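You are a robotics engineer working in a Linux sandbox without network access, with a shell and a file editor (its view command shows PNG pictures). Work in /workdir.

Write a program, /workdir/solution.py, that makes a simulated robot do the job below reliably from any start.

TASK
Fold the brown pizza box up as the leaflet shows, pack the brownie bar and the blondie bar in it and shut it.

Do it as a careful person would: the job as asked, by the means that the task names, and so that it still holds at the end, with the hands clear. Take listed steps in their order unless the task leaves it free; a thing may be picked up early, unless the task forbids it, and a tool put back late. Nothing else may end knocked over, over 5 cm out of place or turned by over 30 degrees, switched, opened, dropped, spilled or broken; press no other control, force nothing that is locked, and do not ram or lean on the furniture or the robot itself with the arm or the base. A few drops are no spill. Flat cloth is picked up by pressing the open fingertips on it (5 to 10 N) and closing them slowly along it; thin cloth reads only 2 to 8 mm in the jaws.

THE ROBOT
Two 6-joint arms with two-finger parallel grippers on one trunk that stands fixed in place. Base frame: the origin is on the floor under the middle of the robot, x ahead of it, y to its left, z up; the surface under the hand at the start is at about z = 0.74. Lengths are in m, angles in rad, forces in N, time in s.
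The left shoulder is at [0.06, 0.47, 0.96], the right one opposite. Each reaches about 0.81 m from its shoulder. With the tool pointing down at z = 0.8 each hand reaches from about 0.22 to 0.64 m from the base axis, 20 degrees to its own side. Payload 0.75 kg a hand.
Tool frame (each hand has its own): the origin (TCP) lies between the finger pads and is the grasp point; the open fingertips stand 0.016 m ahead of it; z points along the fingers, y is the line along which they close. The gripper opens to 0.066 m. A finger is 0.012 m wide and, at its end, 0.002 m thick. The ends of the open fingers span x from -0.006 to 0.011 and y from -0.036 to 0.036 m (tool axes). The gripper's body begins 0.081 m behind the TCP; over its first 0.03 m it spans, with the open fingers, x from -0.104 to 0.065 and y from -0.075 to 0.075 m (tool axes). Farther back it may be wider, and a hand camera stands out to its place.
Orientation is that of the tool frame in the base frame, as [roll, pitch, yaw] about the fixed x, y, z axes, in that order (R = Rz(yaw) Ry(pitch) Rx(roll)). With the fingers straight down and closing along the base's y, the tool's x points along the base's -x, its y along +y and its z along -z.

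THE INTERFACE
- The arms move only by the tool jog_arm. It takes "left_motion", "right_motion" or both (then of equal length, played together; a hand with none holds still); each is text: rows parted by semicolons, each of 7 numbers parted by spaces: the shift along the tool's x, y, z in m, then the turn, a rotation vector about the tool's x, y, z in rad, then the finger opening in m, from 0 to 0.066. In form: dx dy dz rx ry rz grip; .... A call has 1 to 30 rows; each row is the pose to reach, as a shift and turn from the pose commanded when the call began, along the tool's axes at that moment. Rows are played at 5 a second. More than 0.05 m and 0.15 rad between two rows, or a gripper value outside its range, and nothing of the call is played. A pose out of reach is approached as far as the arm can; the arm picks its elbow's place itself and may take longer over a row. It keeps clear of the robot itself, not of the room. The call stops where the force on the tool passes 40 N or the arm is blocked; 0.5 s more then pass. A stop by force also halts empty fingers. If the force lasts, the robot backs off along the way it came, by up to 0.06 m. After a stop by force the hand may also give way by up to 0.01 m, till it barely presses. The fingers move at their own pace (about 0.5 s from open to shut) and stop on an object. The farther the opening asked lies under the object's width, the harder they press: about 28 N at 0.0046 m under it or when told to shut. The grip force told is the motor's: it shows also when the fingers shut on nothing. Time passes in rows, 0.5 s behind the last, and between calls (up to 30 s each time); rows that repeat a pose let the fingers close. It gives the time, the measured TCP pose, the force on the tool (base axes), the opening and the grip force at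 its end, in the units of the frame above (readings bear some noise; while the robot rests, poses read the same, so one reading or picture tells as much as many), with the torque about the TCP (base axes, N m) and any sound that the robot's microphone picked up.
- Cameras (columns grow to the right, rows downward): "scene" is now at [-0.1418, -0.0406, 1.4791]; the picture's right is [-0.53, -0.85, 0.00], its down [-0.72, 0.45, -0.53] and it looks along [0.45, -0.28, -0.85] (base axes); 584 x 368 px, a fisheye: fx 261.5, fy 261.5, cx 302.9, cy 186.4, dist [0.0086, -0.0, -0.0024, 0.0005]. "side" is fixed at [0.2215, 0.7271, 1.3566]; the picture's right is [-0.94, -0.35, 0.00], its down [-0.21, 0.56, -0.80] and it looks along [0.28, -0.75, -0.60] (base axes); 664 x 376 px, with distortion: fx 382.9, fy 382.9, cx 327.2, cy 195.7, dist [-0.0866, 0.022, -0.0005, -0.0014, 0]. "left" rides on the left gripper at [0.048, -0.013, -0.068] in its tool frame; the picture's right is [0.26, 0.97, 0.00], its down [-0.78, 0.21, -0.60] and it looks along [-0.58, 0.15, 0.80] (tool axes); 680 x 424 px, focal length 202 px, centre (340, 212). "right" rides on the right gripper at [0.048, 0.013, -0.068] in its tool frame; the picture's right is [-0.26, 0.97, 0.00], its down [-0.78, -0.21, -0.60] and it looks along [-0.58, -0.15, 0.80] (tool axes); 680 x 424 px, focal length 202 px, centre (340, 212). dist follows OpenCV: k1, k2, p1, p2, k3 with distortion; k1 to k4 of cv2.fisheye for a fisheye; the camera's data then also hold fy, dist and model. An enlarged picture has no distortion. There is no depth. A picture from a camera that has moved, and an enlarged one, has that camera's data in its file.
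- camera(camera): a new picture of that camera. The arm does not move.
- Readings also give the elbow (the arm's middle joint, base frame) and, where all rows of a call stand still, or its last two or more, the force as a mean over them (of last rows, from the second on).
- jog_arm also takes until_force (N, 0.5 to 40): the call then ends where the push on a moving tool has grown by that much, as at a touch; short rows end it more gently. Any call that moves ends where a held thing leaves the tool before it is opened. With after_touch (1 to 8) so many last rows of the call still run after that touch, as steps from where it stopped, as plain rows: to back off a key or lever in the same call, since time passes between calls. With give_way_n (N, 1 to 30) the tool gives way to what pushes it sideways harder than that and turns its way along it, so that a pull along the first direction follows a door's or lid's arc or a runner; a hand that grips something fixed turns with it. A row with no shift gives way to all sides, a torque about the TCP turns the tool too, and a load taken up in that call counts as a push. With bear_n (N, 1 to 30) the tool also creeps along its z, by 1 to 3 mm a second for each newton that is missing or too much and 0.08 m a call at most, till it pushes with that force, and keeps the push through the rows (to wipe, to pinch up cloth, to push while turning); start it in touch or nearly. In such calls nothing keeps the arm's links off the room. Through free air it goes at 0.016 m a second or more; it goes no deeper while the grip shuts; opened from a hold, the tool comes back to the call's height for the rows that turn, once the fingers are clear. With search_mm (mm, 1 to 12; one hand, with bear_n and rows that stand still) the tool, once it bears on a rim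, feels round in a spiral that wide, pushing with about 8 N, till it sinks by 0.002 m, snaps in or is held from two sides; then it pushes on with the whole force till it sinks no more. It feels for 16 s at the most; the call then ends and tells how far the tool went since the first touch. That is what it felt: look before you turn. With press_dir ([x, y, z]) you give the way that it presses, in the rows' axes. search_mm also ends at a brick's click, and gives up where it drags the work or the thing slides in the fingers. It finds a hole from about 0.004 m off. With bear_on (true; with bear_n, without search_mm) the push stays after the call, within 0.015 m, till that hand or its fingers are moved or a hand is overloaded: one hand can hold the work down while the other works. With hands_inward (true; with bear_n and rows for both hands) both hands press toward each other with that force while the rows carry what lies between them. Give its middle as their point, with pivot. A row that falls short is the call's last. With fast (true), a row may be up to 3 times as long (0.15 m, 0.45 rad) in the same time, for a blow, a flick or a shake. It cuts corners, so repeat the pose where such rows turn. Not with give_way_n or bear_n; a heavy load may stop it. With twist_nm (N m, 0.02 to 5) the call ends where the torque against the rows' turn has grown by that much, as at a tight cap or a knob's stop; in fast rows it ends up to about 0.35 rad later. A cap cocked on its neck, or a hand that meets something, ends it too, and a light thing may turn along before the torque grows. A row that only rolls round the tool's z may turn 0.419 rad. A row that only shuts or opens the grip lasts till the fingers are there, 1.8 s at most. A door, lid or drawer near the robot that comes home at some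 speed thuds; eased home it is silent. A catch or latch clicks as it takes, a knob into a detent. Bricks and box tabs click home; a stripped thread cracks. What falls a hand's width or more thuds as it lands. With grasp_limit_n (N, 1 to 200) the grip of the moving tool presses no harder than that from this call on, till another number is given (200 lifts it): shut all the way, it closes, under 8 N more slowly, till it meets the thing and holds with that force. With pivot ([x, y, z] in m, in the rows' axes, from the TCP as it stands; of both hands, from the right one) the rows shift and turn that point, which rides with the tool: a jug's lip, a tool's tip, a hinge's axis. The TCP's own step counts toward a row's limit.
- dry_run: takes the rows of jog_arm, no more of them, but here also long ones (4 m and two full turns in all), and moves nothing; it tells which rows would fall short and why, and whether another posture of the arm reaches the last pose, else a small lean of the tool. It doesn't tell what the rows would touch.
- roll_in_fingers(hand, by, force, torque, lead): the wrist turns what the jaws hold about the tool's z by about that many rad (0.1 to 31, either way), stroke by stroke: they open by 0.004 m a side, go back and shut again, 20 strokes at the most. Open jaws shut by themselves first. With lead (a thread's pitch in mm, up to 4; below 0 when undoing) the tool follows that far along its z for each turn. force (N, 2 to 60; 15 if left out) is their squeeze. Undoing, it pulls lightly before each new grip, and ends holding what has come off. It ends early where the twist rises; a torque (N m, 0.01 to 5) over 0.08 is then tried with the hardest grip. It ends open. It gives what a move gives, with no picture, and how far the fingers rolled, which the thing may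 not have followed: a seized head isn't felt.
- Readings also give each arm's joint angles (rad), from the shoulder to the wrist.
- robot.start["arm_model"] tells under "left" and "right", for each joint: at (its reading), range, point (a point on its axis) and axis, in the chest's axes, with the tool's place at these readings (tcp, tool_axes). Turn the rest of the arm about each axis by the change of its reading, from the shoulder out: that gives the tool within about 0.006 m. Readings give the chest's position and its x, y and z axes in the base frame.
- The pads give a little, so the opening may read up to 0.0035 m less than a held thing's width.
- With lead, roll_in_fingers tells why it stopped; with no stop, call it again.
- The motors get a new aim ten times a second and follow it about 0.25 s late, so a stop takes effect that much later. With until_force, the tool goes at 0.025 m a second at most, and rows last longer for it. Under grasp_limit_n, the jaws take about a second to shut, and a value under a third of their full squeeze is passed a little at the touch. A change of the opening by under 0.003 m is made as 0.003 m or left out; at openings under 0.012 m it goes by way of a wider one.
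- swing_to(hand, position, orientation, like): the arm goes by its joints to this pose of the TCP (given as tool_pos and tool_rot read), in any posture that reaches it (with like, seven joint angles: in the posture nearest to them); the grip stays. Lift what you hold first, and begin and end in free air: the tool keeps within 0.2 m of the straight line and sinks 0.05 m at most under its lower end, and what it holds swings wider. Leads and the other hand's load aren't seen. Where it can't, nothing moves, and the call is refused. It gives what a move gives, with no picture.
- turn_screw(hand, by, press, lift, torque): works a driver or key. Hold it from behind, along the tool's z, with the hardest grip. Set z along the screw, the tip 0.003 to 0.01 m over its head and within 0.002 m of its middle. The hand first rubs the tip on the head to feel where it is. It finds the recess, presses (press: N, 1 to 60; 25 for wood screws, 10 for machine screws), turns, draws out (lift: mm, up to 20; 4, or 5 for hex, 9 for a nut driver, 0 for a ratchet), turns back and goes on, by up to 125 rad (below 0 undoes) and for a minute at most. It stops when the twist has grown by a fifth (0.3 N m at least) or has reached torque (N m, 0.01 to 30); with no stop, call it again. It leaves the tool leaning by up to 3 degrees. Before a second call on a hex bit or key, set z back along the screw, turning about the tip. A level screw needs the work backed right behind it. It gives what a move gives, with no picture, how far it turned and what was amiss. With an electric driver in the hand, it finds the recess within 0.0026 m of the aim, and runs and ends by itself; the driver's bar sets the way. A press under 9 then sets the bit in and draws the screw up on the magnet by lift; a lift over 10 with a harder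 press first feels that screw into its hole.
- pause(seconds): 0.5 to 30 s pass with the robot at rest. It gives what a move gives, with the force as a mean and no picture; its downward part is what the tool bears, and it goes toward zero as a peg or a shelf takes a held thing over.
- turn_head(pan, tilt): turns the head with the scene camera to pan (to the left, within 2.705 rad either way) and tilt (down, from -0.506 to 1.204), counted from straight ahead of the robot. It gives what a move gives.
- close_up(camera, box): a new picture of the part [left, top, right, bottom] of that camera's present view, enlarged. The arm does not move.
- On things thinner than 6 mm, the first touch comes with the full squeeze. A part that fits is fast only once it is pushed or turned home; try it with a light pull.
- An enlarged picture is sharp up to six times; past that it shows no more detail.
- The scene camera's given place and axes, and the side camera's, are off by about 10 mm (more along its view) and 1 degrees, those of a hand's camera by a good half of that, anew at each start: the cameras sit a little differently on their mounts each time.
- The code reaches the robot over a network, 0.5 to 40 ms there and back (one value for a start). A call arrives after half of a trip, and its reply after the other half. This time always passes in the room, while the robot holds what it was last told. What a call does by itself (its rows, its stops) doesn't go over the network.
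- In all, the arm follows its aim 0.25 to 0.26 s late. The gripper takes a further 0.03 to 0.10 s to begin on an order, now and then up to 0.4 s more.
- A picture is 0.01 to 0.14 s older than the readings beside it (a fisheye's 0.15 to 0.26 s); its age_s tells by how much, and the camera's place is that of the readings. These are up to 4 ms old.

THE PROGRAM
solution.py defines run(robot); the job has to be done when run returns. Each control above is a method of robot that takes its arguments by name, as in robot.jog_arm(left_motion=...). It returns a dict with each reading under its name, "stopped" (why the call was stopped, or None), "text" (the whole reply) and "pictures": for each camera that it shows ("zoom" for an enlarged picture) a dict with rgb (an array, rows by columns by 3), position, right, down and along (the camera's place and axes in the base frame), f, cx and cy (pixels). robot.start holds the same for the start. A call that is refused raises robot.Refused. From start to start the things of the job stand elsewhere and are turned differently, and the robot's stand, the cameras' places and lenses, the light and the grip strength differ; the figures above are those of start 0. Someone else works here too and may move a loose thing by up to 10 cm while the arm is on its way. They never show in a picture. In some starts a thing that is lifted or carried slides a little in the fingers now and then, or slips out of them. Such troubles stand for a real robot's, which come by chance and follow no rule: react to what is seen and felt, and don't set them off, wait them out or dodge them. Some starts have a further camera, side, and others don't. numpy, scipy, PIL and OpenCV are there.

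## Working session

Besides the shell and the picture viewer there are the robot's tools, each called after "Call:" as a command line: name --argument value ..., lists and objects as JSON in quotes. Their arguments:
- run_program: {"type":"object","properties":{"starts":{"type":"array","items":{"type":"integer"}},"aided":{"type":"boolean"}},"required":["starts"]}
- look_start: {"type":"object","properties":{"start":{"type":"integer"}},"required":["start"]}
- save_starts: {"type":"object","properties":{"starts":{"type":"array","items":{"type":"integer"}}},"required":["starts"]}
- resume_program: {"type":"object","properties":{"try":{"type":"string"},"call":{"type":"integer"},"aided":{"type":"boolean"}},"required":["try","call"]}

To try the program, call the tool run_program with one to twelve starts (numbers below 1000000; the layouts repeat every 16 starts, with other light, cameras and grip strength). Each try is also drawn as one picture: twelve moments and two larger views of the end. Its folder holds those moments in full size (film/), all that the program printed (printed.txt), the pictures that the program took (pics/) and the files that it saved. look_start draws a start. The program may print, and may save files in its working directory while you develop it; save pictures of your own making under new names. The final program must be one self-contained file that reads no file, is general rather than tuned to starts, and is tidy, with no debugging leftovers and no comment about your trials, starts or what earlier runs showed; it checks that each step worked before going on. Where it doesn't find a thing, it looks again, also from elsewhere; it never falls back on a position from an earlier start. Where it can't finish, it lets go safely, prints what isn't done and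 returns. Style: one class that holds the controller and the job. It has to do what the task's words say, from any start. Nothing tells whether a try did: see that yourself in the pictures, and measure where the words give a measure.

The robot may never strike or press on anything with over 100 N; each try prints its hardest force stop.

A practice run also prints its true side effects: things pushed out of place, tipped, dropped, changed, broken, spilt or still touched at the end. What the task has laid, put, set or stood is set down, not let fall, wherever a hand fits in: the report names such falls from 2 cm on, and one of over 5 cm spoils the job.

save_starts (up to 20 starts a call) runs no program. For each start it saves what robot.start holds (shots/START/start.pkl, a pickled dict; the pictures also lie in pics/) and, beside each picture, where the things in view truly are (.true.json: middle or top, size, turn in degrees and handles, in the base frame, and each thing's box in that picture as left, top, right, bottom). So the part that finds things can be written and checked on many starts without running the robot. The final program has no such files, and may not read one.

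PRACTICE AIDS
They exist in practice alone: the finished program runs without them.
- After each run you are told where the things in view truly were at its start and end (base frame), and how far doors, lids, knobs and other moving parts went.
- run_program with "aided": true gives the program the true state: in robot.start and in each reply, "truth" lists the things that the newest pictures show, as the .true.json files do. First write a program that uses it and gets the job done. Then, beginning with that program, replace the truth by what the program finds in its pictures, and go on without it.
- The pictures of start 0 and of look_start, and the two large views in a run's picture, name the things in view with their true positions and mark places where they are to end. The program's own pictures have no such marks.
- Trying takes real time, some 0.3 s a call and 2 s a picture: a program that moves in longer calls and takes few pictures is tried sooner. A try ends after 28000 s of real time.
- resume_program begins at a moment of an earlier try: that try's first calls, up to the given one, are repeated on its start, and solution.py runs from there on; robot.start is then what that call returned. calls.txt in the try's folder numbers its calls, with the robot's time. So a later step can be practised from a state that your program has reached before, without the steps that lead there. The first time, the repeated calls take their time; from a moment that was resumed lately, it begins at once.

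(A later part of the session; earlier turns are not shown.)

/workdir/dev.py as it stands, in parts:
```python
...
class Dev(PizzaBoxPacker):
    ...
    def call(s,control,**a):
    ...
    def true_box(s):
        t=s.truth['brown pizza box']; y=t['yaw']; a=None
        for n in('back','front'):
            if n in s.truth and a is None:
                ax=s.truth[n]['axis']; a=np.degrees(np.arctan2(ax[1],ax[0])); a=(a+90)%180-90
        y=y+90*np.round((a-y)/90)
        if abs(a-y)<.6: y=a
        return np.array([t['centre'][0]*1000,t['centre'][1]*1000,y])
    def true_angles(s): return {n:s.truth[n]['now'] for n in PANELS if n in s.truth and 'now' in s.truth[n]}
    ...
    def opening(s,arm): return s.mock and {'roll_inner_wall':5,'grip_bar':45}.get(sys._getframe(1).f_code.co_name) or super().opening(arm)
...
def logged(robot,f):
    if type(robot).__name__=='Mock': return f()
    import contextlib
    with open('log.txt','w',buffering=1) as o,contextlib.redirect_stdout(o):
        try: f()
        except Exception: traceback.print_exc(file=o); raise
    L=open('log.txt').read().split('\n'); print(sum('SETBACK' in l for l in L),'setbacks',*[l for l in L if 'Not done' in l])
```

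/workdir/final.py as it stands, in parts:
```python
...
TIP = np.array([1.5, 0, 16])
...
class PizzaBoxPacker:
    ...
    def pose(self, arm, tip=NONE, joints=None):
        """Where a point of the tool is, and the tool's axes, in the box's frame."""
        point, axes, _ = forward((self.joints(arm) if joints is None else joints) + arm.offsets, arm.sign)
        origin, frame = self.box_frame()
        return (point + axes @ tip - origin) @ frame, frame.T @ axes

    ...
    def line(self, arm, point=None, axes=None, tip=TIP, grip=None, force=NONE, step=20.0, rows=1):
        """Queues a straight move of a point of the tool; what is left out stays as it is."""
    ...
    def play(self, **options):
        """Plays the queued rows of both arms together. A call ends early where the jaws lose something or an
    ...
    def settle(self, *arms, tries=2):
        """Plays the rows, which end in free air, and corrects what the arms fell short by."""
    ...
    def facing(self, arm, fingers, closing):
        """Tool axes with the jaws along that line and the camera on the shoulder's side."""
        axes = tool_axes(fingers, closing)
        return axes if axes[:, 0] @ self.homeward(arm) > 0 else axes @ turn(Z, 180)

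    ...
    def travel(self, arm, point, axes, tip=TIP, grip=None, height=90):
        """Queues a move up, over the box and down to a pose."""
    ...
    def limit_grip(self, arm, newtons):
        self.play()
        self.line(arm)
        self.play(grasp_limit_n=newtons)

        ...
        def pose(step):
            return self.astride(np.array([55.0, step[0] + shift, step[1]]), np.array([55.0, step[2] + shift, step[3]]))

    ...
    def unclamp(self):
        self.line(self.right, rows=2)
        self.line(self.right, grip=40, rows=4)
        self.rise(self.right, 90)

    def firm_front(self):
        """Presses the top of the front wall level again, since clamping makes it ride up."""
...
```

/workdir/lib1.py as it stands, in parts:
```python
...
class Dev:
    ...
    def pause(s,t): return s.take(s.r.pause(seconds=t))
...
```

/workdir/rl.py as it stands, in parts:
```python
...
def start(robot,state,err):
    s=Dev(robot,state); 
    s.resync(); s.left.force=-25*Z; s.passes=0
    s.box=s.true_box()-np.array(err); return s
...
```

```bash
cd /workdir && cat dev.py | head -150; cat rl.py; cat t31.py; cat build.py; ls -d runs/* 2>/dev/null | tail -5; ls | head -150 | tr '\n' ' '
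```

```text
"""dev harness: truth, checkpoints"""
import pickle,sys,time,os,traceback
from job import *
np.set_printoptions(precision=1,suppress=True,linewidth=220)
def nm(n):
    n=n.replace('brown pizza box ','').replace('left','near').replace('right','far').replace('lid wing','wing').replace('lid flap','flap')
    return {'front wall':'front','wall top':'top','inner wall':'inner','back wall':'back'}.get(n,n)
SHORT=lambda n:''.join(w[0] for w in n.split()).upper() if ' ' in n else n
def where():
    f=sys._getframe(1); names=[]
    while f: names.append(f.f_code.co_name); f=f.f_back
    return '/'.join([n for n in names if n not in('note_lean','solve','queue','line','play','settle','call','jog_arm','travel','swing','rise','warn','persist','run','bend','hover') and n[0] not in '_<'][:2])
class Dev(PizzaBoxPacker):
    d=np.zeros(3)
    def __init__(s,robot,state=None):
        s.mock=(type(robot).__name__=='Mock'); s.n=0; s.truth={}; s.shots=[]; s.shown={}
        super().__init__(robot); s.absorb(robot.start)
        if state:
            s.__dict__.update(pickle.load(open('/workdir/runs/'+state+'.pkl','rb'))); s.shown={}; s.absorb(robot.start); s.mock=(type(robot).__name__=='Mock')
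            if s.mock:
                for a in s.arms: robot.put(a.name,a.sent)
                s.reading=robot.st
            s.n0=s.n
    def resync(s):
        for a in s.arms: a.aim=s.joints(a); a.sent=a.aim-JOINT_SAG; a.force=NONE; a.grip=1000*s.reading[a.name+'_grip_width']
        if not s.mock: s.angles.update(s.true_angles())
    def absorb(s,r):
        for t in r.get('truth') or []: s.truth[nm(t['name'])]=t
    def call(s,control,**a):
        s.n+=1; r=super().call(control,**a); s.absorb(r)
        if r.get('stopped'): print('STOPPED',s.n,where(),r['stopped'][:90])
        if not s.mock:
            if control=='jog_arm':
                for a_ in s.arms:
                    F=np.array(r[a_.name+'_force'])
                    if np.linalg.norm(F)>33: print('HIGH',s.n,where(),a_.name,F.round(),a_.force.round())
            if (L:=s.truth.get('leaflet')):
                c=np.array([*L['centre'][:2],L['yaw']/200])
                if abs(c-s.__dict__.setdefault('leaf',c)).max()>.002: print('LEAFLET moved',s.n,where(),(c-s.leaf)*1000); s.leaf=c
            for l in r.get('text','').split('\n'):
                if 'lick' in l or 'thud' in l: print('SOUND',s.n,l[:100])
        if control=='jog_arm' and ('short' in r.get('text','') or 'clear' in r.get('text','')): print('TEXT',[l for l in r['text'].split('\n') if 'short' in l or 'clear' in l])
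        return r
    def save(s,name):
        print('CHECKPOINT',name,'call',s.n,'t',s.reading['clock'],'cpu',round(time.process_time()),flush=True)
        pickle.dump({k:v for k,v in s.__dict__.items() if k not in('robot','reading','shots')},open(name+'.pkl','wb'))
    def true_box(s):
        t=s.truth['brown pizza box']; y=t['yaw']; a=None
        for n in('back','front'):
            if n in s.truth and a is None:
                ax=s.truth[n]['axis']; a=np.degrees(np.arctan2(ax[1],ax[0])); a=(a+90)%180-90
        y=y+90*np.round((a-y)/90)
        if abs(a-y)<.6: y=a
        return np.array([t['centre'][0]*1000,t['centre'][1]*1000,y])
    def true_angles(s): return {n:s.truth[n]['now'] for n in PANELS if n in s.truth and 'now' in s.truth[n]}
    def fit(s,views,box,angles,*a):
        if s.mock: return SimpleNamespace(views=views,box=s.box,angles=s.angles,good=200,expected=200,share=1,score=1,cover=0)
        return super().fit(views,box,angles,*a)
    def box_view(s): return s.overview if s.mock else super().box_view()
    def queue(s,arm,joints,grip,force):
        super().queue(arm,joints,grip,NONE if s.mock else force); arm.force=force
        if s.mock and not s.__dict__.get('quick'):
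            from mock import cloud
            from scipy.spatial import cKDTree
            G=np.stack(np.meshgrid(np.arange(-142,143,6.),np.arange(-204,376,6.),[0.]),-1).reshape(-1,3); k=blank_panel(G).astype(int)-1; G,k=G[k>=0],k[k>=0]
            A,S=panel_poses(s.box,s.angles); P=np.einsum('nij,nj->ni',A[k],G)+S[k]
            d,i=cKDTree(P).query(cloud(joints+arm.offsets,arm.sign,grip,False)); j=d.argmin()
            if d[j]<6: print('WARN box',arm.name,list(PANELS)[k[i[j]]].replace(' ','_'),round(d[j]),where())
    def find_bar(s,view,name,*a):
        t=s.truth.get(name+' bar'); tr=t and np.array([*np.array(t['centre'][:2])*1000,t['yaw']])
        if s.mock:
            B=s.__dict__.setdefault('mbars',{})
            if a[1]==150: B[name]=a[0]; print('WARN moved',name,a[0],s.robot.calls)
            return B.get(name,tr)
        p=super().find_bar(view,name,*a)
        if t and p is not None and abs(tr-p).max()>8: print('   true-seen',tr-p)
        return p
    def holds_bar(s,arm): return (s.mock and sys._getframe(1).f_code.co_name!='withdraw') or super().holds_bar(arm)
    def opening(s,arm): return s.mock and {'roll_inner_wall':5,'grip_bar':45}.get(sys._getframe(1).f_code.co_name) or super().opening(arm)
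    def find_fingers(s,*a):
        if not s.mock: return super().find_fingers(*a)
    def adjust(s,*a):
        if s.mock: return 0
        return super().adjust(*a)
    def calibrate(s):
        super().calibrate()
        for arm in s.arms: print('  ',np.degrees(arm.offsets),arm.mount[:3],np.degrees(arm.mount[3:]))
    def find_box(s,view,turns,state):
        if s.mock: return SimpleNamespace(score=1,share=1,place=s.true_box() if turns==90 else s.box)
        return super().find_box(view,turns,state)
    def free_places(s,*a):
        if not s.mock: return super().free_places(*a)
        top=s.from_above
        def clean(*b):
            t=top(*b); x,y=np.moveaxis(t.places,-1,0); on=(x+y>250)&(x-y<872+(s.robot.n!=9)*100) if s.robot.n in(3,9,14) else (y>-500)&(x>230)
            t.light=1.*on; t.yellow=t.red=0*t.light
            for n in BARS:
                p=s.find_bar(None,n,0,0); t.light[(abs((t.places-p[:2])@turn(Z,p[2])[:2,:2])<BAR[:2]/2+6).all(-1)]=0
            return t
        s.from_above=clean; r=super().free_places(*a); del s.from_above; return r
    def interpret(s,views,choices,slack):
        if s.mock and choices:
            f=sys._getframe(3); f=f.f_back if f.f_code.co_name=='hover' else f; who=f.f_code.co_name; k=next(iter(choices[0][0])); n=f.f_locals.get('attempt',0)
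            s.angles.update({'pry':{k if k!='front' else 'inner':25*n},'crease_side':{k:85},'raise_front':{'front':50},
                'pry_lid':{'flap':26*n,'lid':7*n},'raise_back':dict(back=30,lid=8,flap=0)}.get(who,choices[0][0]))
        return super().interpret(views,choices,slack)
    def note_miss(s,arm,d):
        if d>14: print('MISS',s.n,where(),arm.name,round(d))
    def note_lean(s,arm,m):
        d=np.degrees(np.linalg.norm(m[3:])/30); k=(arm.name,where()); L=s.__dict__.setdefault('leans',{})
        if d>L.get(k,0)+3: L[k]=d; print('WARN lean',arm.name,round(d),round(np.linalg.norm(m[:3]),1),where())
    def note_fit(s,views,fit,choices,slack):
        if s.mock: return
        small=[SimpleNamespace(**{**vars(v),'rgb':np.float16(v.rgb)}) for v in views]
        pickle.dump(dict(views=small,choices=choices,slack=slack,locked=s.locked,box=s.truth and s.true_box(),angles=s.true_angles(),est=s.box.copy(),est_angles=dict(s.angles),who=where()),open(f'fit{s.n:03d}.pkl','wb'))
        o=[f'  fit#{s.n} {sys._getframe(3).f_code.co_name} {fit.good}/{fit.expected}','' if fit.share>=.5 else 'UNSURE','dbox',fit.box-s.box]
        if s.truth:
            A=s.true_angles(); o+=['true-fit',s.true_box()-fit.box,' '.join(f'{SHORT(k)}:{fit.angles[k]:.0f}/{A[k]:.0f}' for k in A if abs(fit.angles[k]-A[k])>2.5 or abs(fit.angles[k]-s.angles[k])>4)]
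        else: o+=[' '.join(f'{SHORT(k)}:{v:.0f}' for k,v in fit.angles.items() if abs(v-s.angles[k])>4)]
        print(*o,flush=True)
    def note(s,tag,arm=None,tip=TIP,goal=None):
        o=[tag]
        if arm is not None:
            p=s.pose(arm,tip)[0]; o+=[p] if goal is None else ['err',p-goal]
        if s.truth:
            A=s.true_angles(); o.append(' '.join(f'{SHORT(k)}={v:.0f}' for k,v in A.items() if abs(v-s.shown.get(k,0))>1.5))
            s.shown.update({k:v for k,v in A.items() if abs(v-s.shown.get(k,0))>1.5})
            d=s.true_box()-s.box
            if abs(d-s.d).max()>1.0: o+=['BOX',d]; s.d=d
            if s.truth['brown pizza box'].get('tilt'): o+=['TILT',s.truth['brown pizza box']['tilt']]
        print(*o,flush=True)
def logged(robot,f):
    if type(robot).__name__=='Mock': return f()
    import contextlib
    with open('log.txt','w',buffering=1) as o,contextlib.redirect_stdout(o):
        try: f()
        except Exception: traceback.print_exc(file=o); raise
    L=open('log.txt').read().split('\n'); print(sum('SETBACK' in l for l in L),'setbacks',*[l for l in L if 'Not done' in l])
from dev import *
def start(robot,state,err):
    s=Dev(robot,state); 
    s.resync(); s.left.force=-25*Z; s.passes=0
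    s.box=s.true_box()-np.array(err); return s
def P(s,st,dv=0,dz=0):
    return s.astride(np.array([55.0,st[0]+dv,st[1]+dz]),np.array([55.0,st[2]+dv,st[3]+dz]))
def rep(s,tag):
    arm=s.right; s.play()
    p,ax=s.pose(arm,TIP); y=ax[:,1]*np.sign(ax[1,1]+ax[2,1]); g=s.opening(arm)
    up,lo=p+y*g/2,p-y*g/2; A=s.true_angles()
    c,_=s.on_panel('top',(55,-151.3),A); d=(up-c)[1:]
    F=np.array(s.reading['right_force'])@s.box_frame()[1]
    print(tag,'z %.0f'%p[2],'up',up[1:].round(),'lo',lo[1:].round(),'r %.0f'%(np.hypot(*d)),'fti %.0f %.0f %.0f =%.0f'%(A['front'],A['top'],A['inner'],A['front']+A['top']+A['inner']),'S %.0f %.0f E %.0f %.0f'%(A['far side'],A['near side'],A['far front ear'],A['near front ear']),'F',F.round(),'dv %.1f'%(s.true_box()-s.box)[1])
def go(s,tag,sts,dv=0,each=False,dz=0):
    for st in sts:
        s.line(s.right,**P(s,st,dv,dz),step=8,rows=3)
        if each: rep(s,f'  {st}')
    if not each: s.line(s.right,rows=6); rep(s,tag)
def back(s,dv=0,T=FRESH_ROLL):
    for st in T[8::-1]: s.line(s.right,**P(s,st,dv),step=12)
    rep(s,'   back')
def shut(s):
    s.line(s.right,grip=0,rows=3); s.line(s.right,rows=4); rep(s,'shut %.1f')
    print('opening',s.opening(s.right))
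import glob,re,pickle,sys
for g in sys.argv[1:]:
  for d in sorted(glob.glob(f'runs/{g}_*')):
    o=[]; on=False
    try: L=open(d+'/log.txt').read().split('\n')
    except: continue
    top=None
    for l in L:
        m=re.search(r' top=(-?\d+)',l)
        if l.startswith('pressed') and 'err' not in l: o=[l.split(']')[0].replace('pressed','P').replace('  ',' ').replace('[ ','[')+']',m and m[1]]; on=True
        k=re.match(r'\s+fit#(\d+) (\w+)',l)
        if on and k:
            f=pickle.load(open(f'{d}/fit{int(k[1]):03d}.pkl','rb')); t=round(f['angles']['top'])
            o.append(k[2][0].upper()*(k[2] in('drag','lock_front'))+str(t))
        if on and l.startswith('firmed'): o.append('F')
        if on and l.startswith('level'): break
    print(d[5:].replace('start',''),*o)
"""job.py -> solution.py (tidy final); `build.py dev` writes the dev stub instead"""
import sys,re,ast,subprocess
if sys.argv[1:]==['dev']:
    open('/workdir/solution.py','w').write("import sys; sys.path.insert(0,'/workdir')\nfrom dev import *\ndef run(robot):\n    logged(robot,lambda:Dev(robot).run())\n"); sys.exit()
out=[]
for l in open('/workdir/job.py').read().split('\n'):
    t=l.strip()
    if t.startswith(('self.note','self.save(')) or t.endswith('# dev'): continue
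    out.append(l.replace('def run(self, first=0):','def run(self):'))
s='\n'.join(out).rstrip()+'\n\n\ndef run(robot):\n    PizzaBoxPacker(robot).run()\n'
compile(s,'solution','exec'); assert 'note' not in s.replace('denote','') and 'truth' not in s
open('/workdir/solution.py','w').write(s); open('/workdir/final.py','w').write(s)
# unused names
tree=ast.parse(s); loads={n.id for n in ast.walk(tree) if isinstance(n,ast.Name) and isinstance(n.ctx,ast.Load)}|{n.attr for n in ast.walk(tree) if isinstance(n,ast.Attribute) and isinstance(n.ctx,ast.Load)}
for f in ast.walk(tree):
    if isinstance(f,ast.FunctionDef):
        if f.name not in loads and f.name not in('__init__','run'): print('unused function',f.name)
        L={n.id for n in ast.walk(f) if isinstance(n,ast.Name) and isinstance(n.ctx,ast.Load)}
        for n in ast.walk(f):
            k=n.id if isinstance(n,ast.Name) and isinstance(n.ctx,ast.Store) else n.arg if isinstance(n,ast.arg) else None
            if k and k not in L and k not in('_','self'): print('unused',k,'in',f.name)
for n in tree.body:
    if isinstance(n,ast.Assign):
        for m in ast.walk(n.targets[0]):
            if isinstance(m,ast.Name) and m.id not in loads: print('unused constant',m.id)
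print(len(s.split('\n')),'lines; longest',max(map(len,s.split('\n'))))
runs/079_start142
runs/079_start143
runs/080_start143
runs/081_start129
runs/082_start129
NOTES.md __pycache__ bat.py bat2.py build.py col.py dev.py e.py ed.py edit1.py edit2.py edit3.py edit4.py ev.py evs.py final.py final_v1.py final_v2.py fing.py flat0.py fv.py geo.py job.py job_v1.py job_v2.py job_v3.py job_v4.py job_v5.py job_v6.py job_v7.py job_v8.py kin0.py lg.py lib0.py lib1.py mk.sh mock.py mont.py pics raw.py rl.py runs sab.py shf.py shots show.py solution.py srch.py start0 t1.py t10.py t11.py t12.py t13.py t14.py t15.py t16.py t17.py t18.py t19.py t2.py t20.py t21.py t22.py t23.py t24.py t25.py t26.py t27.py t28.py t29.py t3.py t30.py t31.py t4.py t5.py t6.py t7.py t8.py t9.py tile.py tmp top.py vis.py 
```

```bash
cd /workdir && grep CHECKPOINT runs/079_start129/log.txt | head -5; python3 t31.py 079 077 076 | head -40; grep -h "pinch [0-9]" runs/07*/log.txt | head -3; grep -h "^gripped" runs/07*/log.txt runs/06*/log.txt | sed 's/.*err \[\(.*\)\].*/\1/' | awk '{print $3}' | sort -n | tr '\n' ' '
```

```text
CHECKPOINT stage0 call 57 t 89.2 cpu 7
CHECKPOINT stage1 call 110 t 196.1 cpu 14
CHECKPOINT stage2 call 129 t 243.1 cpu 16
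CHECKPOINT stage3 call 171 t 347.1 cpu 23
CHECKPOINT stage4 call 199 t 423.0 cpu 25
079_129 P 6.2 [-60.1 -87.9 53.3] 88 L86 86 86 84 84 D81 81 F 87 87
079_139 P 6.2 [-63.6 -88.2 55.4] 90 L89 89 89 87 87 D85 85 F 87 87
079_140 P 6.5 [-64.8 -89.8 56.8] 90 L89 89 89 88 88 D85 85 F 87 87
079_141 P 6.4 [-61.7 -89.1 56. ] 89 L88 88 88 86 86 D83 83 F 88 88
079_142 P 6.2 [-62.8 -88.  55.7] 89 L87 88 88 86 86 D83 83 F 87 87
079_143 P 6.3 [-64.8 -95.4 57.3] 91 L90 90 90 89 89 D86 86 F 88 88
077_112 P 6.3 [-61. -91.1 57. ] 92 L90 91 91 89 89 D86 86 F 88 88
077_113 P 6.4 [-64.9 -88.4 53.7] 90 L88 88 88 87 87 D84 84 F 87 87
077_114 P 6.5 [-64.9 -91.9 58.6] 92 L91 91 91 89 89 D86 86 F 88 88
077_115 P 6.2 [-62.9 -87.4 55.5] 90 L88 89 89 87 87 D84 84 F 90 90
077_116 P 6.3 [-62. -92.7 57.2] 92 L90 90 90 89 89 D86 86 F 88 88
077_117 P 6.2 [-63.5 -92.4 58.3] 90 L88 89 89 87 87 D85 85 F 88 88
077_118 P 6.2 [-63.8 -91.8 57.2] 90 L88 88 88 87 87 D84 84 F 87 87
077_119 P 6.1 [-64.2 -94.  59.7] 92 L90 90 90 89 89 D86 86 F 87 87
077_121 P 6.2 [-66.6 -89.7 56.4] 91 L90 90 90 88 88 D86 86 F 89 89
077_122 P 6.3 [-65.5 -89.6 56.8] 92 L91 91 91 89 89 D87 87 F 87 87
077_126 P 6.3 [-64.7 -89.5 54.8] 91 L90 90 90 88 88 D85 85 F 87 87
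077_127 P 6.2 [-65.1 -87.8 54.6] 91 L90 90 90 89 89 D86 86 F 87 87
076_100 P 6.2 [-64.9 -88.2 55.7] 89 L87 87 87 86 86 D83 83 F 87 87
076_101 P 6.2 [-63.5 -89.  56.7] 90 L89 89 89 88 87 D85 85 F 88 88
076_102 P 6.1 [-64.7 -87.1 56.3] 90 L88 89 88 87 87 D85 85 F 88 88
076_103 P 6.2 [-64.9 -90.  58.6] 91 L90 90 90 88 88 D86 86 F 87 87
076_104 P 6.2 [-65. -85.8 54.8] 89 L88 88 88 86 86 D83 83 F 89 89
076_105 P 6.1 [-65.6 -88.3 52.8] 90 L89 89 89 87 87 D84 84 F 88 88
076_106 P 6.2 [-64. -88.7 56. ] 90 L88 89 89 87 87 D85 85 F 87 87
076_107 P 6.5 [-66.1 -88.  56.7] 91 L89 89 89 88 88 D85 85 F 89 89
076_108 P 6.2 [-65.8 -89.6 56.3] 90 L89 88 88 87 87 D84 84 F 89 89
076_109 P 6.5 [-62.4 -88.2 56.9] 91 L89 89 89 88 88 D85 85 F 88 88
076_110 P 6.3 [-66.2 -86.8 54.2] 88 L87 87 87 86 86 D83 83 F 87 87
076_111 P 6.2 [-62.7 -89.2 55.2] 90 L89 88 88 87 87 D84 84 F 86 86
pinch 5.0 [ 52.5 -92.2  24.2] top=54 inner=126
pinch 5.0 [ 54.6 -91.1  25.6] front=90 top=53 inner=126 FS=89 NS=89
pinch 5.7 [ 57.2 -92.9  29.3] front=90 top=52 inner=127 FS=88 NS=88 BOX [6.5 0.3 0.9]
3.3 3.3 3.6 3.8 4.1 4.2 4.3 4.4 4.4] 4.6 4.6 4.6 4.7 4.8 4.9 4.9 5. 5. 5.2 5.2 5.3 5.3 5.3 5.4 5.5 5.5 5.6 5.6 5.6 5.6 5.7 5.7 5.7 5.7 5.8 5.8 5.9 5.9 6. 6. 6. 6.1 6.2 6.2 6.2 6.2 6.2] 6.3 6.4 6.4 6.4 6.4 6.4 6.4 6.5 6.5 6.5 6.5 6.5 6.6 6.6 6.6 6.7 6.7 6.7 6.7 6.7 6.7 6.7 6.8 6.8 6.8 6.9 6.9 6.9 7. 7. 7. 7. 7. 7. 7. 7. 7. 7.1 7.1 7.1 7.1 7.1 7.1 7.1 7.1 7.1 7.1 7.2 7.2 7.2 7.2 7.2 7.2 7.2 7.3 7.4 7.4 7.4 7.5 7.5 7.5 7.5 7.5 7.5 7.6 7.6 7.6 7.6 7.7 7.7 7.7 7.8 7.8 7.8 7.8 7.9 7.9 8. 8. 8. 8.1 8.1 8.2 8.2 8.2 8.2 8.3 8.3 8.4 8.6 8.6 8.6 8.7 8.7 8.8 8.9 8.9 8.9 9. 9.1 9.1 9.2 9.2 9.2 9.3 9.4 9.5 9.6 9.6 9.7 9.8 9.9 10. 10. 10.1 10.2 10.2 10.3 10.4 10.6 10.7 10.7 10.9 11. 11. 11.2 11.2 11.3 11.5 11.5 11.5 11.6 11.7 11.7 12. 12.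 12. 12.2 12.2 12.3 12.4 12.8 12.9 13. 13. 13.1 13.2 13.6 13.6 14. 17.9 
```

```bash
cd /workdir && cat > solution.py <<'EOF'
import sys; sys.path.insert(0,'/workdir')
from dev import *
def go(robot):
    s=Dev(robot,'079_start129/stage3'); arm=s.right
    def show(tag):
        A=s.true_angles(); print(tag,'fti %.1f %.1f %.1f'%(A['front'],A['top'],A['inner']),'open %.1f'%s.opening(arm),'gf',s.reading['right_grip_force'],'z',s.pose(arm,TIP)[0],np.round(s.reading['right_force']),s.true_box()-s.box)
    def clamp(u,force,limit,z=33):
        s.travel(arm,np.array([u,-92.3,z]),s.facing(arm,-Z,V),grip=40); s.settle(arm)
        s.limit_grip(arm,limit)
        s.line(arm,grip=0,rows=4); s.line(arm,rows=3); s.play(); show(f' shut u{u} lim{limit} z{z}')
        s.line(arm,force=-force*Z); s.play(); s.call('pause',seconds=3); show('   pressed')
        s.unclamp(); s.play(); show('   after')
    show('start')
    s.firm_front(); s.play(); show('firmed')
    for u in (68,-56): clamp(u,15,12)
    for u in (68,-56): clamp(u,15,18)
    s.firm_front(); s.play(); show('firmed')
    for u in (68,-56): clamp(u,15,200,40)
    s.firm_front(); s.play(); show('firmed')
    for u in (68,-56): clamp(u,15,200,22)
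    s.firm_front(); s.play(); show('firmed')
    for u in (68,-56,68,-56,68,-56,68,-56): clamp(u,15,200)
def run(robot):
    logged(robot,lambda:go(robot))
EOF
```

```text
(no output)
```

Call:
resume_program --try "079_start129" --call 171 --aided true

```text
start 129: the program ran to its end; ended at 634 s after 140 calls; force stops 0; side effects: none; picture: runs/083_start129/film.png
truly, at the start (base frame, m): brown pizza box middle [0.434, 0.038, 0.741], turned 12.0 degrees; brownie bar middle [0.328, -0.312, 0.75], turned 1.0 degrees; brown pizza box inside top [0.434, 0.039, 0.742], turned 12.0 degrees; blondie bar middle [0.521, -0.363, 0.75], turned 18.0 degrees; brown pizza box left side middle [0.319, 0.014, 0.741], turned to 0.0 degrees (shut 90.0, open 0.0); brown pizza box left back ear middle [0.295, 0.131, 0.741], turned to 0.0 degrees (shut 90.0, open 0.0); brown pizza box left front ear middle [0.345, -0.105, 0.741], turned to -0.0 degrees (shut 90.0, open 0.0); brown pizza box back wall middle [0.409, 0.156, 0.741], turned to -0.0 degrees (shut 90.0, open 0.0); brown pizza box front wall middle [0.459, -0.08, 0.741], turned to -0.0 degrees (shut 90.0, open 0.0); brown pizza box wall top middle [0.465, -0.108, 0.741], turned to -0.0 degrees (shut 90.0, open 0.0); brown pizza box inner wall middle [0.471, -0.135, 0.741], turned to -0.0 degrees (shut 90.0, open 0.0); brown pizza box left lid wing middle [0.278, 0.252, 0.741], turned to 0.0 degrees (shut 90.0, open 0.0); brown pizza box right side middle [0.548, 0.063, 0.741], turned to 0.0 degrees (shut 90.0, open 0.0); brown pizza box lid middle [0.384, 0.271, 0.741], turned to 0.0 degrees (shut 90.0, open 0.0); brown pizza box right back ear middle [0.523, 0.18, 0.741], turned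 to 0.0 degrees (shut 90.0, open 0.0); brown pizza box right front ear middle [0.573, -0.056, 0.741], turned to -0.0 degrees (shut 90.0, open 0.0)
truly, at the end (base frame, m): brown pizza box middle [0.396, 0.021, 0.741], turned 8.0 degrees; brownie bar middle [0.328, -0.312, 0.75], turned 1.0 degrees; brown pizza box inside top [0.396, 0.022, 0.742], turned 8.0 degrees; blondie bar middle [0.521, -0.363, 0.75], turned 18.0 degrees; brown pizza box wall top middle [0.409, -0.071, 0.794], turned to 78.5 degrees (shut 90.0, open 0.0); brown pizza box left front ear middle [0.347, -0.079, 0.767], turned to 89.6 degrees (shut 90.0, open 0.0); brown pizza box inner wall middle [0.408, -0.068, 0.768], turned to 100.6 degrees (shut 90.0, open 0.0); brown pizza box front wall middle [0.409, -0.073, 0.767], turned to 89.6 degrees (shut 90.0, open 0.0); brown pizza box left side middle [0.305, 0.008, 0.767], turned to 89.1 degrees (shut 90.0, open 0.0); brown pizza box right front ear middle [0.47, -0.062, 0.767], turned to 89.6 degrees (shut 90.0, open 0.0); brown pizza box right side middle [0.486, 0.034, 0.767], turned to 89.1 degrees (shut 90.0, open 0.0); brown pizza box left back ear middle [0.288, 0.127, 0.767], turned to -0.6 degrees (shut 90.0, open 0.0); brown pizza box back wall middle [0.379, 0.14, 0.741], turned to -0.0 degrees (shut 90.0, open 0.0); brown pizza box right back ear middle [0.47, 0.152, 0.767], turned to -0.4 degrees (shut 90.0, open 0.0); brown pizza box lid flap middle [0.347, 0.368, 0.741], turned to 0.0 degrees (shut 90.0, open 0.0); brown pizza box lid middle [0.362, 0.256, 0.741], turned to 0.0 degrees (shut 90.0, open 0.0)
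truly, parts that move: brown pizza box left side turns from 90 (shut) to 0 (open) degrees: 0 at the start, 0 to 142.9 on the way, 89.1 at the end; brown pizza box left back ear turns from 90 (shut) to 0 (open) degrees: 0 at the start, -9.5 to 0.1 on the way, -0.6 at the end; brown pizza box left front ear turns from 90 (shut) to 0 (open) degrees: -0 at the start, -9.4 to 135 on the way, 89.6 at the end; brown pizza box back wall turns from 90 (shut) to 0 (open) degrees: -0 at the start, -1.1 to 0.4 on the way, -0 at the end; brown pizza box front wall turns from 90 (shut) to 0 (open) degrees: -0 at the start, -0.2 to 92.7 on the way, 89.6 at the end; brown pizza box wall top turns from 90 (shut) to 0 (open) degrees: -0 at the start, -0 to 89.9 on the way, 78.5 at the end; brown pizza box inner wall turns from 90 (shut) to 0 (open) degrees: -0 at the start, -0 to 132.7 on the way, 100.6 at the end; brown pizza box left lid wing turns from 90 (shut) to 0 (open) degrees: 0 at the start, 0 to 0.2 on the way, 0.2 at the end
0 setbacks
```

```bash
cd /workdir && cat runs/083_start129/log.txt | cut -c1-200
```

```text
start fti 89.5 86.4 92.8 open 66.1 gf 0.1 z [-116.  -328.4  262.6] [3. 3. 1.] [ 7.  -1.5 -0.2]
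  fit#174 hover 539/575  dbox [-1.5  0.3  0. ] true-fit [ 8.6 -1.8 -0.2] 
firmed [-1.  0. 27.] [ -0.4 -92.3  55.5] front=90 top=89 inner=92 FS=89 FFE=90 NS=89 NFE=90 BOX [ 9.2 -2.7 -0.2]
firmed fti 89.5 87.6 91.6 open 0.0 gf 24.4 z [ -1.7 -92.6  90.4] [-0.  1. -3.] [ 8.2 -4.7 -0.2]
 shut u68 lim12 z33 fti 89.5 87.7 92.8 open 5.9 gf 14.5 z [ 64.  -91.1  32.3] [1. 1. 0.] [ 7.2 -0.7 -0.2]
   pressed fti 89.5 87.7 92.8 open 5.9 gf 14.7 z [ 62.9 -92.   31.2] [-1. -3.  8.] [ 7.2 -1.7 -0.2]
   after fti 89.5 86.3 92.9 open 39.8 gf 0.1 z [ 63.8 -89.1  91.2] [-0. -0. -3.] [ 7.2 -0.7 -0.2]
 shut u-56 lim12 z33 fti 89.5 86.5 94.0 open 5.9 gf 14.5 z [-56.3 -95.1  30.5] [-0. -1.  2.] [ 7.2 -2.7 -0.2]
   pressed fti 89.5 86.5 94.0 open 5.9 gf 14.8 z [-56.  -95.3  30.2] [-0.  1. 18.] [ 7.2 -2.7 -0.2]
   after fti 89.5 85.1 94.0 open 39.8 gf 0.0 z [-55.5 -94.8  92.6] [-0.  0. -3.] [ 6.2 -2.7 -0.2]
 shut u68 lim18 z33 fti 89.6 85.2 95.3 open 5.9 gf 17.0 z [ 67.3 -89.3  34.2] [-5. -5.  1.] [6.2 0.3 0.4]
   pressed fti 89.6 85.2 95.3 open 5.9 gf 16.9 z [ 68.1 -89.2  33.7] [ 2.  2. 18.] [6.2 1.3 0.4]
   after fti 89.5 83.8 95.4 open 39.5 gf 0.1 z [ 65.8 -88.9  88.2] [ 0.  0. -3.] [6.2 1.3 0.4]
 shut u-56 lim18 z33 fti 89.6 83.6 96.9 open 5.6 gf 17.2 z [-57.  -93.3  31.4] [-0.  1.  1.] [ 6.2 -0.7  0.4]
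   pressed fti 89.6 83.6 96.9 open 5.6 gf 16.8 z [-57.  -93.7  31.4] [-1. -0. 10.] [ 6.2 -0.7  0.4]
   after fti 89.5 82.2 97.0 open 40.3 gf 0.1 z [-56.8 -92.   92.8] [-1. -0. -3.] [ 5.2 -0.7  0.4]
  fit#209 hover 553/590  dbox [-3.2  1.6  0.5] true-fit [ 8.4 -2.3 -0.1] top:88/82 inner:92/97
firmed [ 1.  0. 25.] [  3.6 -93.1  55.3]  TILT 1
firmed fti 89.5 88.5 90.7 open 0.0 gf 15.2 z [  1.7 -94.4  91.2] [-0. -1. -3.] [ 9.1 -4.4 -0.1]
 shut u68 lim200 z40 fti 89.7 88.4 92.1 open 5.6 gf 32.6 z [ 68.2 -91.4  41.5] [-2. -3.  0.] [ 8.1 -1.4 -0.1]
   pressed fti 90.1 88.3 92.2 open 5.6 gf 33.0 z [ 68.9 -91.1  41.3] [-2. -3. 17.] [ 8.1 -1.4  0.5]
   after fti 89.5 86.9 92.3 open 40.0 gf 0.0 z [ 67.1 -90.3  88.4] [ 0. -0. -3.] [ 8.1 -1.4  0.5]
 shut u-56 lim200 z40 fti 89.7 86.8 93.7 open 5.6 gf 33.1 z [-53.1 -94.6  40.1] [-2. -2.  1.] [ 8.1 -1.4  0.5]
   pressed fti 89.9 86.8 93.7 open 5.6 gf 33.3 z [-52.8 -94.5  40. ] [-3. -3. 16.] [ 8.1 -1.4  0.5]
   after fti 89.5 85.3 93.9 open 39.8 gf 0.0 z [-54.5 -95.7  90.4] [-0. -1. -3.] [ 8.1 -1.4  0.5]
  fit#230 hover 555/592  dbox [-0.8  1.1  0.6] true-fit [ 8.9 -2.5 -0.1] top:88/85
firmed [ 0.  2. 29.] [  1.6 -90.1  55.5] 
firmed fti 89.5 87.6 91.6 open 0.0 gf 26.1 z [ -1.  -92.6  90.1] [-0.  0. -3.] [ 9.3 -3.4 -0.1]
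 shut u68 lim200 z22 fti 89.7 87.9 92.7 open 5.3 gf 33.2 z [ 66.  -91.   21.8] [-1. -0.  1.] [ 9.3 -0.4 -0.1]
   pressed fti 89.7 87.9 92.7 open 5.3 gf 33.3 z [ 66.3 -91.3  21.4] [ 0.  0. 17.] [ 9.3 -0.4 -0.1]
   after fti 89.5 86.4 92.8 open 40.3 gf 0.0 z [ 66.1 -90.6  90.2] [ 1.  2. -3.] [ 9.3 -1.4  0.5]
 shut u-56 lim200 z22 fti 89.6 86.7 93.8 open 5.3 gf 32.8 z [-56.  -92.9  20. ] [0. 2. 3.] [ 9.3  0.6 -0.1]
   pressed fti 89.6 86.8 93.8 open 5.3 gf 33.1 z [-56.  -93.1  19.8] [-0.  1. 17.] [ 9.3  0.6 -0.1]
   after fti 89.5 85.3 93.9 open 40.3 gf 0.0 z [-57.4 -93.1  90.4] [ 0.  0. -2.] [ 9.3  0.6 -0.1]
  fit#251 hover 545/581  dbox [-0.1  2.3  0.3] true-fit [ 9.4 -1.7 -0.3] top:88/85
firmed [ 2.  2. 27.] [  3.  -91.3  55.5]  BOX [ 9.8 -3.8 -0.3]
firmed fti 89.5 87.5 91.7 open 0.0 gf 24.1 z [ -0.8 -92.8  90.5] [ 2.  1. -3.] [ 8.8 -3.8 -0.3]
 shut u68 lim200 z33 fti 89.9 87.7 92.8 open 5.6 gf 32.9 z [ 68.3 -94.   32.7] [-1. -2.  1.] [ 8.8 -3.8 -0.3]
   pressed fti 90.0 87.7 92.8 open 5.6 gf 33.1 z [ 68.8 -93.9  32.4] [-1. -1. 16.] [ 8.8 -3.8 -0.3]
   after fti 89.5 86.3 92.9 open 40.6 gf 0.1 z [ 67.  -93.3  88. ] [ 4.  2. -3.] [ 8.8 -3.8 -0.3]
 shut u-56 lim200 z33 fti 90.2 86.8 93.8 open 5.6 gf 32.9 z [-54.1 -96.9  31. ] [-0. -1.  3.] [ 7.8 -4.8  0.2]
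   pressed fti 90.0 86.8 93.8 open 5.6 gf 33.4 z [-53.8 -97.2  30.8] [ 1.  1. 19.] [ 7.8 -4.8  0.2]
   after fti 89.5 85.3 93.9 open 40.6 gf 0.1 z [-53.6 -95.   90.4] [ 0. -0. -4.] [ 7.8 -4.8  0.2]
 shut u68 lim200 z33 fti 90.0 85.4 95.1 open 5.3 gf 32.9 z [ 65.6 -90.9  32.6] [4. 3. 0.] [ 6.8 -1.8  0.2]
   pressed fti 89.9 85.4 95.1 open 5.3 gf 33.0 z [ 65.5 -91.4  31.8] [ 1. -0.  8.] [ 6.8 -1.8  0.2]
   after fti 89.5 84.0 95.2 open 40.3 gf 0.1 z [ 64.2 -90.8  90. ] [ 1. -1. -2.] [ 5.8 -2.8  0.2]
 shut u-56 lim200 z33 fti 89.7 84.0 96.5 open 5.6 gf 32.7 z [-54.8 -93.   33. ] [-2. -3.  1.] [5.8 0.2 0.2]
   pressed fti 90.1 84.0 96.5 open 5.6 gf 32.3 z [-54.2 -92.9  32.6] [ 0. -2. 17.] [5.8 0.2 0.2]
   after fti 89.5 82.6 96.6 open 40.3 gf 0.1 z [-55.2 -91.3  90.2] [-0.  0. -3.] [5.8 0.2 0.2]
 shut u68 lim200 z33 fti 90.2 83.1 97.4 open 5.3 gf 33.4 z [ 66.1 -89.8  32.7] [-2. -2.  3.] [ 5.8 -0.8  0.2]
   pressed fti 90.2 83.1 97.4 open 5.3 gf 33.5 z [ 66.9 -89.8  32.3] [ 1.  1. 17.] [ 5.8 -0.8  0.2]
   after fti 89.5 81.7 97.4 open 39.5 gf 0.1 z [ 65.4 -89.2  87.8] [-0.  1. -3.] [ 5.8 -0.8  0.2]
 shut u-56 lim200 z33 fti 89.7 81.9 98.6 open 5.3 gf 33.0 z [-57.2 -91.9  31.4] [ 0. -1.  4.] [5.8 1.2 0.2]
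   pressed fti 89.6 81.9 98.6 open 5.3 gf 32.7 z [-57.1 -92.3  31.4] [-1. -1. 18.] [5.8 1.2 0.2]
   after fti 89.5 80.5 98.7 open 40.0 gf 0.2 z [-59.4 -90.9  91. ] [ 0.  0. -3.] [5.8 1.2 0.2]
 shut u68 lim200 z33 fti 89.7 80.7 99.7 open 5.3 gf 33.2 z [ 62.4 -87.9  33.6] [ 1. -0. -0.] [5.8 2.2 0.2]
   pressed fti 89.6 80.7 99.7 open 5.3 gf 33.2 z [ 62.4 -88.5  32.7] [-2. -4.  8.] [5.8 2.2 0.2]
   after fti 89.5 79.3 99.8 open 40.3 gf 0.0 z [ 61.9 -86.9  91.5] [ 1.  0. -2.] [6.8 2.2 0.2]
 shut u-56 lim200 z33 fti 89.8 79.9 100.6 open 5.3 gf 33.1 z [-58.2 -91.4  31.8] [-2. -4.  2.] [6.8 1.2 0.2]
   pressed fti 89.7 79.9 100.6 open 5.3 gf 32.7 z [-57.6 -90.9  31.7] [-1. -2. 16.] [6.8 2.2 0.2]
   after fti 89.6 78.5 100.6 open 39.5 gf 0.2 z [-58.4 -88.8  91.3] [ 0.  0. -2.] [6.8 2.2 0.2]
```

```bash
cd /workdir && ls runs/078_start129 runs/081_start129 runs/082_start129 | head -40; cat runs/081_start129/log.txt | cut -c1-200 | head -60; echo; cat runs/082_start129/log.txt | cut -c1-200 | head -60; grep -n -i click runs/078_start129/calls.txt | head; head -5 runs/078_start129/calls.txt
```

```text
runs/078_start129:
calls.txt
film
film.png
pics
printed.txt
solution.py

runs/081_start129:
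calls.txt
film
film.png
pics
printed.txt
solution.py

runs/082_start129:
calls.txt
film
film.png
pics
printed.txt
solution.py

1 3.4 s jog_arm
2 4.5 s turn_head
3 5.7 s pause
4 5.7 s camera
5 9.1 s jog_armcat: runs/081_start129/log.txt: No such file or directory
cat: runs/082_start129/log.txt: No such file or directory
```

```bash
cd /workdir && for d in runs/07[3-9]_*; do [ -f $d/log.txt ] && echo ${d#runs/} $(awk '/^pinch [0-9]/{printf "pinch "} /^SOUND/{printf "%s:%s ", $2, gsub(/click/,"")} /^pressed [0-9]/{printf "pressed "} /CHECKPOINT stage3/{exit}' $d/log.txt); done | head -70; grep -h SOUND runs/079_start129/log.txt
```

```text
076_start100 pinch 159:2 pressed
076_start101 pinch 159:2 pressed
076_start102 pinch 160:2 pressed
076_start103 pinch 158:2 pressed
076_start104 pinch 160:2 pressed
076_start105 pinch 207:2 pressed
076_start106 pinch 159:2 pressed
076_start107 pinch 160:2 pressed
076_start108 pinch 167:2 pressed
076_start109 pinch 160:2 pressed
076_start110 pinch pressed pinch 310:2 pressed
076_start111 pinch 166:2 pressed
077_start112 pinch 160:2 pressed
077_start113 pinch 160:2 pressed
077_start114 pinch 160:2 pressed
077_start115 pinch 287:2 pressed
077_start116 pinch 160:2 pressed
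077_start117 pinch 160:2 pressed
077_start118 pinch 167:2 pressed
077_start119 pinch 195:2 pressed
077_start121 pinch 206:2 pressed
077_start122 pinch 159:2 pressed
077_start126 pinch 206:2 pressed
077_start127 pinch 167:2 pressed
079_start129 pinch 160:2 pressed
079_start139 pinch pressed pinch 238:2 pressed
079_start140 pinch 167:2 pressed
079_start141 pinch 159:2 pressed
079_start142 pinch 225:2 pressed
079_start143 pinch 159:2 pressed
SOUND 160 heard: click, click
```

```bash
cd /workdir && cat runs/081_start129/printed.txt | head -30; cat runs/081_start129/solution.py | head -30; echo ----; cat runs/082_start129/printed.txt | head -40;  cat runs/082_start129/solution.py | head -30; sed -n 140,215p runs/078_start129/calls.txt | tr '\n' ';'
```

```text
['right_tool_pos: [0.4828, -0.0799, 0.7819]', 'right_tool_rot: [-3.123, 0.018, -2.958]', 'right_force: [-0.7, 1.3, 8.7]', 'right_grip_width: 0.0053', 'right_grip_force: 33.5']
Traceback (most recent call last):
  File "solution.py", line 5, in run
    print([(t['name'][16:],t.get('now',t['centre'])) for t in r['truth'] if any(k in t['name'] for k in('wall','side','front')) or t['name']=='brown pizza box'])
                                       ~^^^^^^^^^^
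KeyError: 'centre'
import sys; sys.path.insert(0,'/workdir')
def run(robot):
    print([l for l in robot.start['text'].split('\n') if l.startswith(('right_tool','right_f','right_grip','stop','heard'))])
    r=robot.camera(camera='scene'); 
    print([(t['name'][16:],t.get('now',t['centre'])) for t in r['truth'] if any(k in t['name'] for k in('wall','side','front')) or t['name']=='brown pizza box'])
    robot.camera(camera='right'); robot.close_up(camera='scene',box=[220,80,440,230])
----
['right_tool_pos: [0.3668, -0.0864, 0.8052]', 'right_tool_rot: [3.115, 0.058, -2.962]', 'right_force: [-5.9, -5.7, 24.3]', 'right_grip_width: 0.0412', 'right_grip_force: 3.2']
Traceback (most recent call last):
  File "solution.py", line 5, in run
    print([(t['name'][16:],t.get('now',t['centre'])) for t in r['truth'] if any(k in t['name'] for k in('wall','side','front')) or t['name']=='brown pizza box'])
                                       ~^^^^^^^^^^
KeyError: 'centre'
import sys; sys.path.insert(0,'/workdir')
def run(robot):
    print([l for l in robot.start['text'].split('\n') if l.startswith(('right_tool','right_f','right_grip','stop','heard'))])
    r=robot.camera(camera='scene'); 
    print([(t['name'][16:],t.get('now',t['centre'])) for t in r['truth'] if any(k in t['name'] for k in('wall','side','front')) or t['name']=='brown pizza box'])
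    robot.camera(camera='right'); robot.close_up(camera='scene',box=[220,80,440,230])
140 268.0 s jog_arm;141 268.7 s jog_arm;142 272.3 s pause;143 275.0 s jog_arm;144 275.0 s camera;145 275.0 s close_up;146 278.6 s jog_arm;147 285.2 s jog_arm;148 286.9 s jog_arm;149 291.5 s jog_arm;150 298.5 s jog_arm;151 300.9 s jog_arm;152 303.0 s jog_arm;153 305.5 s jog_arm;154 307.4 s jog_arm;155 309.7 s jog_arm;156 312.9 s jog_arm;157 313.7 s jog_arm;158 317.2 s jog_arm;159 317.9 s jog_arm;160 322.5 s jog_arm;161 323.8 s jog_arm;162 328.6 s jog_arm;163 333.2 s jog_arm;164 333.2 s close_up;165 337.6 s jog_arm;166 337.6 s camera;167 340.8 s jog_arm;168 344.1 s jog_arm;169 344.1 s camera;170 347.3 s jog_arm;171 347.3 s close_up;172 353.7 s jog_arm;173 357.9 s jog_arm;174 358.6 s jog_arm;175 361.2 s jog_arm;176 367.7 s jog_arm;177 367.8 s camera;178 367.8 s close_up;179 375.1 s jog_arm;180 376.6 s jog_arm;181 381.1 s pause;182 385.5 s jog_arm;183 385.5 s camera;184 385.5 s close_up;185 389.9 s jog_arm;186 393.5 s jog_arm;187 395.8 s jog_arm;188 396.9 s jog_arm;189 399.6 s jog_arm;190 400.3 s jog_arm;191 403.3 s jog_arm;192 404.0 s jog_arm;193 407.6 s jog_arm;194 408.5 s jog_arm;195 409.5 s turn_head;196 410.6 s pause;197 410.6 s camera;198 412.3 s jog_arm;199 412.3 s close_up;200 416.9 s jog_arm;201 416.9 s camera;202 420.1 s jog_arm;203 423.4 s jog_arm;204 423.4 s camera;205 426.6 s jog_arm;206 426.6 s close_up;207 433.4 s jog_arm;208 437.1 s jog_arm;209 437.8 s jog_arm;210 439.7 s jog_arm;211 442.2 s jog_arm;212 444.0 s jog_arm;213 444.0 s camera;214 444.0 s close_up;215 451.4 s jog_arm;
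```

```bash
cd /workdir && cat > solution.py <<'EOF'
def run(robot):
    print([l for l in robot.start['text'].split('\n') if l.startswith(('left_tool','left_f','right_grip','stop','heard'))])
    r=robot.pause(seconds=1)
    print([l for l in r['text'].split('\n') if l.startswith(('left_tool','left_f','right_grip','stop','heard'))])
EOF
```

```text
(no output)
```

Call:
resume_program --try "078_start129" --call 160 --aided true

```text
start 129: the program ran to its end; ended at 324 s after 1 calls; force stops 0; side effects: bake box front is still touched; bake box roll is still touched; bake box inner is still touched; picture: runs/084_start129/film.png
truly, at the start (base frame, m): brown pizza box middle [0.434, 0.038, 0.741], turned 12.0 degrees; brownie bar middle [0.328, -0.312, 0.75], turned 1.0 degrees; brown pizza box inside top [0.434, 0.039, 0.742], turned 12.0 degrees; blondie bar middle [0.521, -0.363, 0.75], turned 18.0 degrees; brown pizza box left side middle [0.319, 0.014, 0.741], turned to 0.0 degrees (shut 90.0, open 0.0); brown pizza box left back ear middle [0.295, 0.131, 0.741], turned to 0.0 degrees (shut 90.0, open 0.0); brown pizza box left front ear middle [0.345, -0.105, 0.741], turned to -0.0 degrees (shut 90.0, open 0.0); brown pizza box back wall middle [0.409, 0.156, 0.741], turned to -0.0 degrees (shut 90.0, open 0.0); brown pizza box front wall middle [0.459, -0.08, 0.741], turned to -0.0 degrees (shut 90.0, open 0.0); brown pizza box wall top middle [0.465, -0.108, 0.741], turned to -0.0 degrees (shut 90.0, open 0.0); brown pizza box inner wall middle [0.471, -0.135, 0.741], turned to -0.0 degrees (shut 90.0, open 0.0); brown pizza box left lid wing middle [0.278, 0.252, 0.741], turned to 0.0 degrees (shut 90.0, open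 0.0); brown pizza box right side middle [0.548, 0.063, 0.741], turned to 0.0 degrees (shut 90.0, open 0.0); brown pizza box lid middle [0.384, 0.271, 0.741], turned to 0.0 degrees (shut 90.0, open 0.0); brown pizza box right back ear middle [0.523, 0.18, 0.741], turned to 0.0 degrees (shut 90.0, open 0.0); brown pizza box right front ear middle [0.573, -0.056, 0.741], turned to -0.0 degrees (shut 90.0, open 0.0)
truly, at the end (base frame, m): brown pizza box middle [0.404, 0.003, 0.741], turned 7.0 degrees; brownie bar middle [0.328, -0.312, 0.75], turned 1.0 degrees; brown pizza box inside top [0.404, 0.004, 0.742], turned 7.0 degrees; blondie bar middle [0.521, -0.363, 0.75], turned 18.0 degrees; brown pizza box right front ear middle [0.477, -0.081, 0.767], turned to 89.8 degrees (shut 90.0, open 0.0); brown pizza box left front ear middle [0.354, -0.097, 0.767], turned to 89.8 degrees (shut 90.0, open 0.0); brown pizza box inner wall middle [0.415, -0.086, 0.768], turned to 94.1 degrees (shut 90.0, open 0.0); brown pizza box front wall middle [0.416, -0.091, 0.767], turned to 90.2 degrees (shut 90.0, open 0.0); brown pizza box wall top middle [0.416, -0.088, 0.793], turned to 86.4 degrees (shut 90.0, open 0.0); brown pizza box left side middle [0.313, -0.009, 0.767], turned to 89.1 degrees (shut 90.0, open 0.0); brown pizza box right side middle [0.494, 0.015, 0.767], turned to 89.1 degrees (shut 90.0, open 0.0); brown pizza box left back ear middle [0.297, 0.11, 0.767], turned to -0.5 degrees (shut 90.0, open 0.0); brown pizza box right back ear middle [0.479, 0.134, 0.767], turned to -0.5 degrees (shut 90.0, open 0.0); brown pizza box back wall middle [0.388, 0.123, 0.741], turned to 0.1 degrees (shut 90.0, open 0.0); leaflet middle [0.726, -0.063, 0.873], turned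 -94.0 degrees; brown pizza box lid middle [0.373, 0.239, 0.741], turned to -0.2 degrees (shut 90.0, open 0.0)
truly, parts that move: brown pizza box left side turns from 90 (shut) to 0 (open) degrees: 0 at the start, 0 to 141.2 on the way, 89.1 at the end; brown pizza box left back ear turns from 90 (shut) to 0 (open) degrees: 0 at the start, -7.2 to 0.1 on the way, -0.5 at the end; brown pizza box left front ear turns from 90 (shut) to 0 (open) degrees: -0 at the start, -7.2 to 134.6 on the way, 89.8 at the end; brown pizza box back wall turns from 90 (shut) to 0 (open) degrees: -0 at the start, -0 to 0.7 on the way, 0.1 at the end; brown pizza box front wall turns from 90 (shut) to 0 (open) degrees: -0 at the start, -0.2 to 93.1 on the way, 90.2 at the end; brown pizza box wall top turns from 90 (shut) to 0 (open) degrees: -0 at the start, -0 to 86.7 on the way, 86.4 at the end; brown pizza box inner wall turns from 90 (shut) to 0 (open) degrees: -0 at the start, -0 to 134.1 on the way, 94.1 at the end; brown pizza box left lid wing turns from 90 (shut) to 0 (open) degrees: 0 at the start, 0 to 0.2 on the way, 0.2 at the end
['left_tool_pos: [0.3369, -0.093, 0.8063]', 'left_tool_rot: [2.772, 0.436, 1.785]', 'left_force: [-1.7, 5.3, 2.5]', 'right_grip_width: 0.0062', 'right_grip_force: 5.1']
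['left_tool_pos: [0.3369, -0.093, 0.8064]', 'left_tool_rot: [2.772, 0.436, 1.785]', 'left_force: [-0.8, 5.0, 1.6]', 'right_grip_width: 0.0062', 'right_grip_force: 4.7']
```

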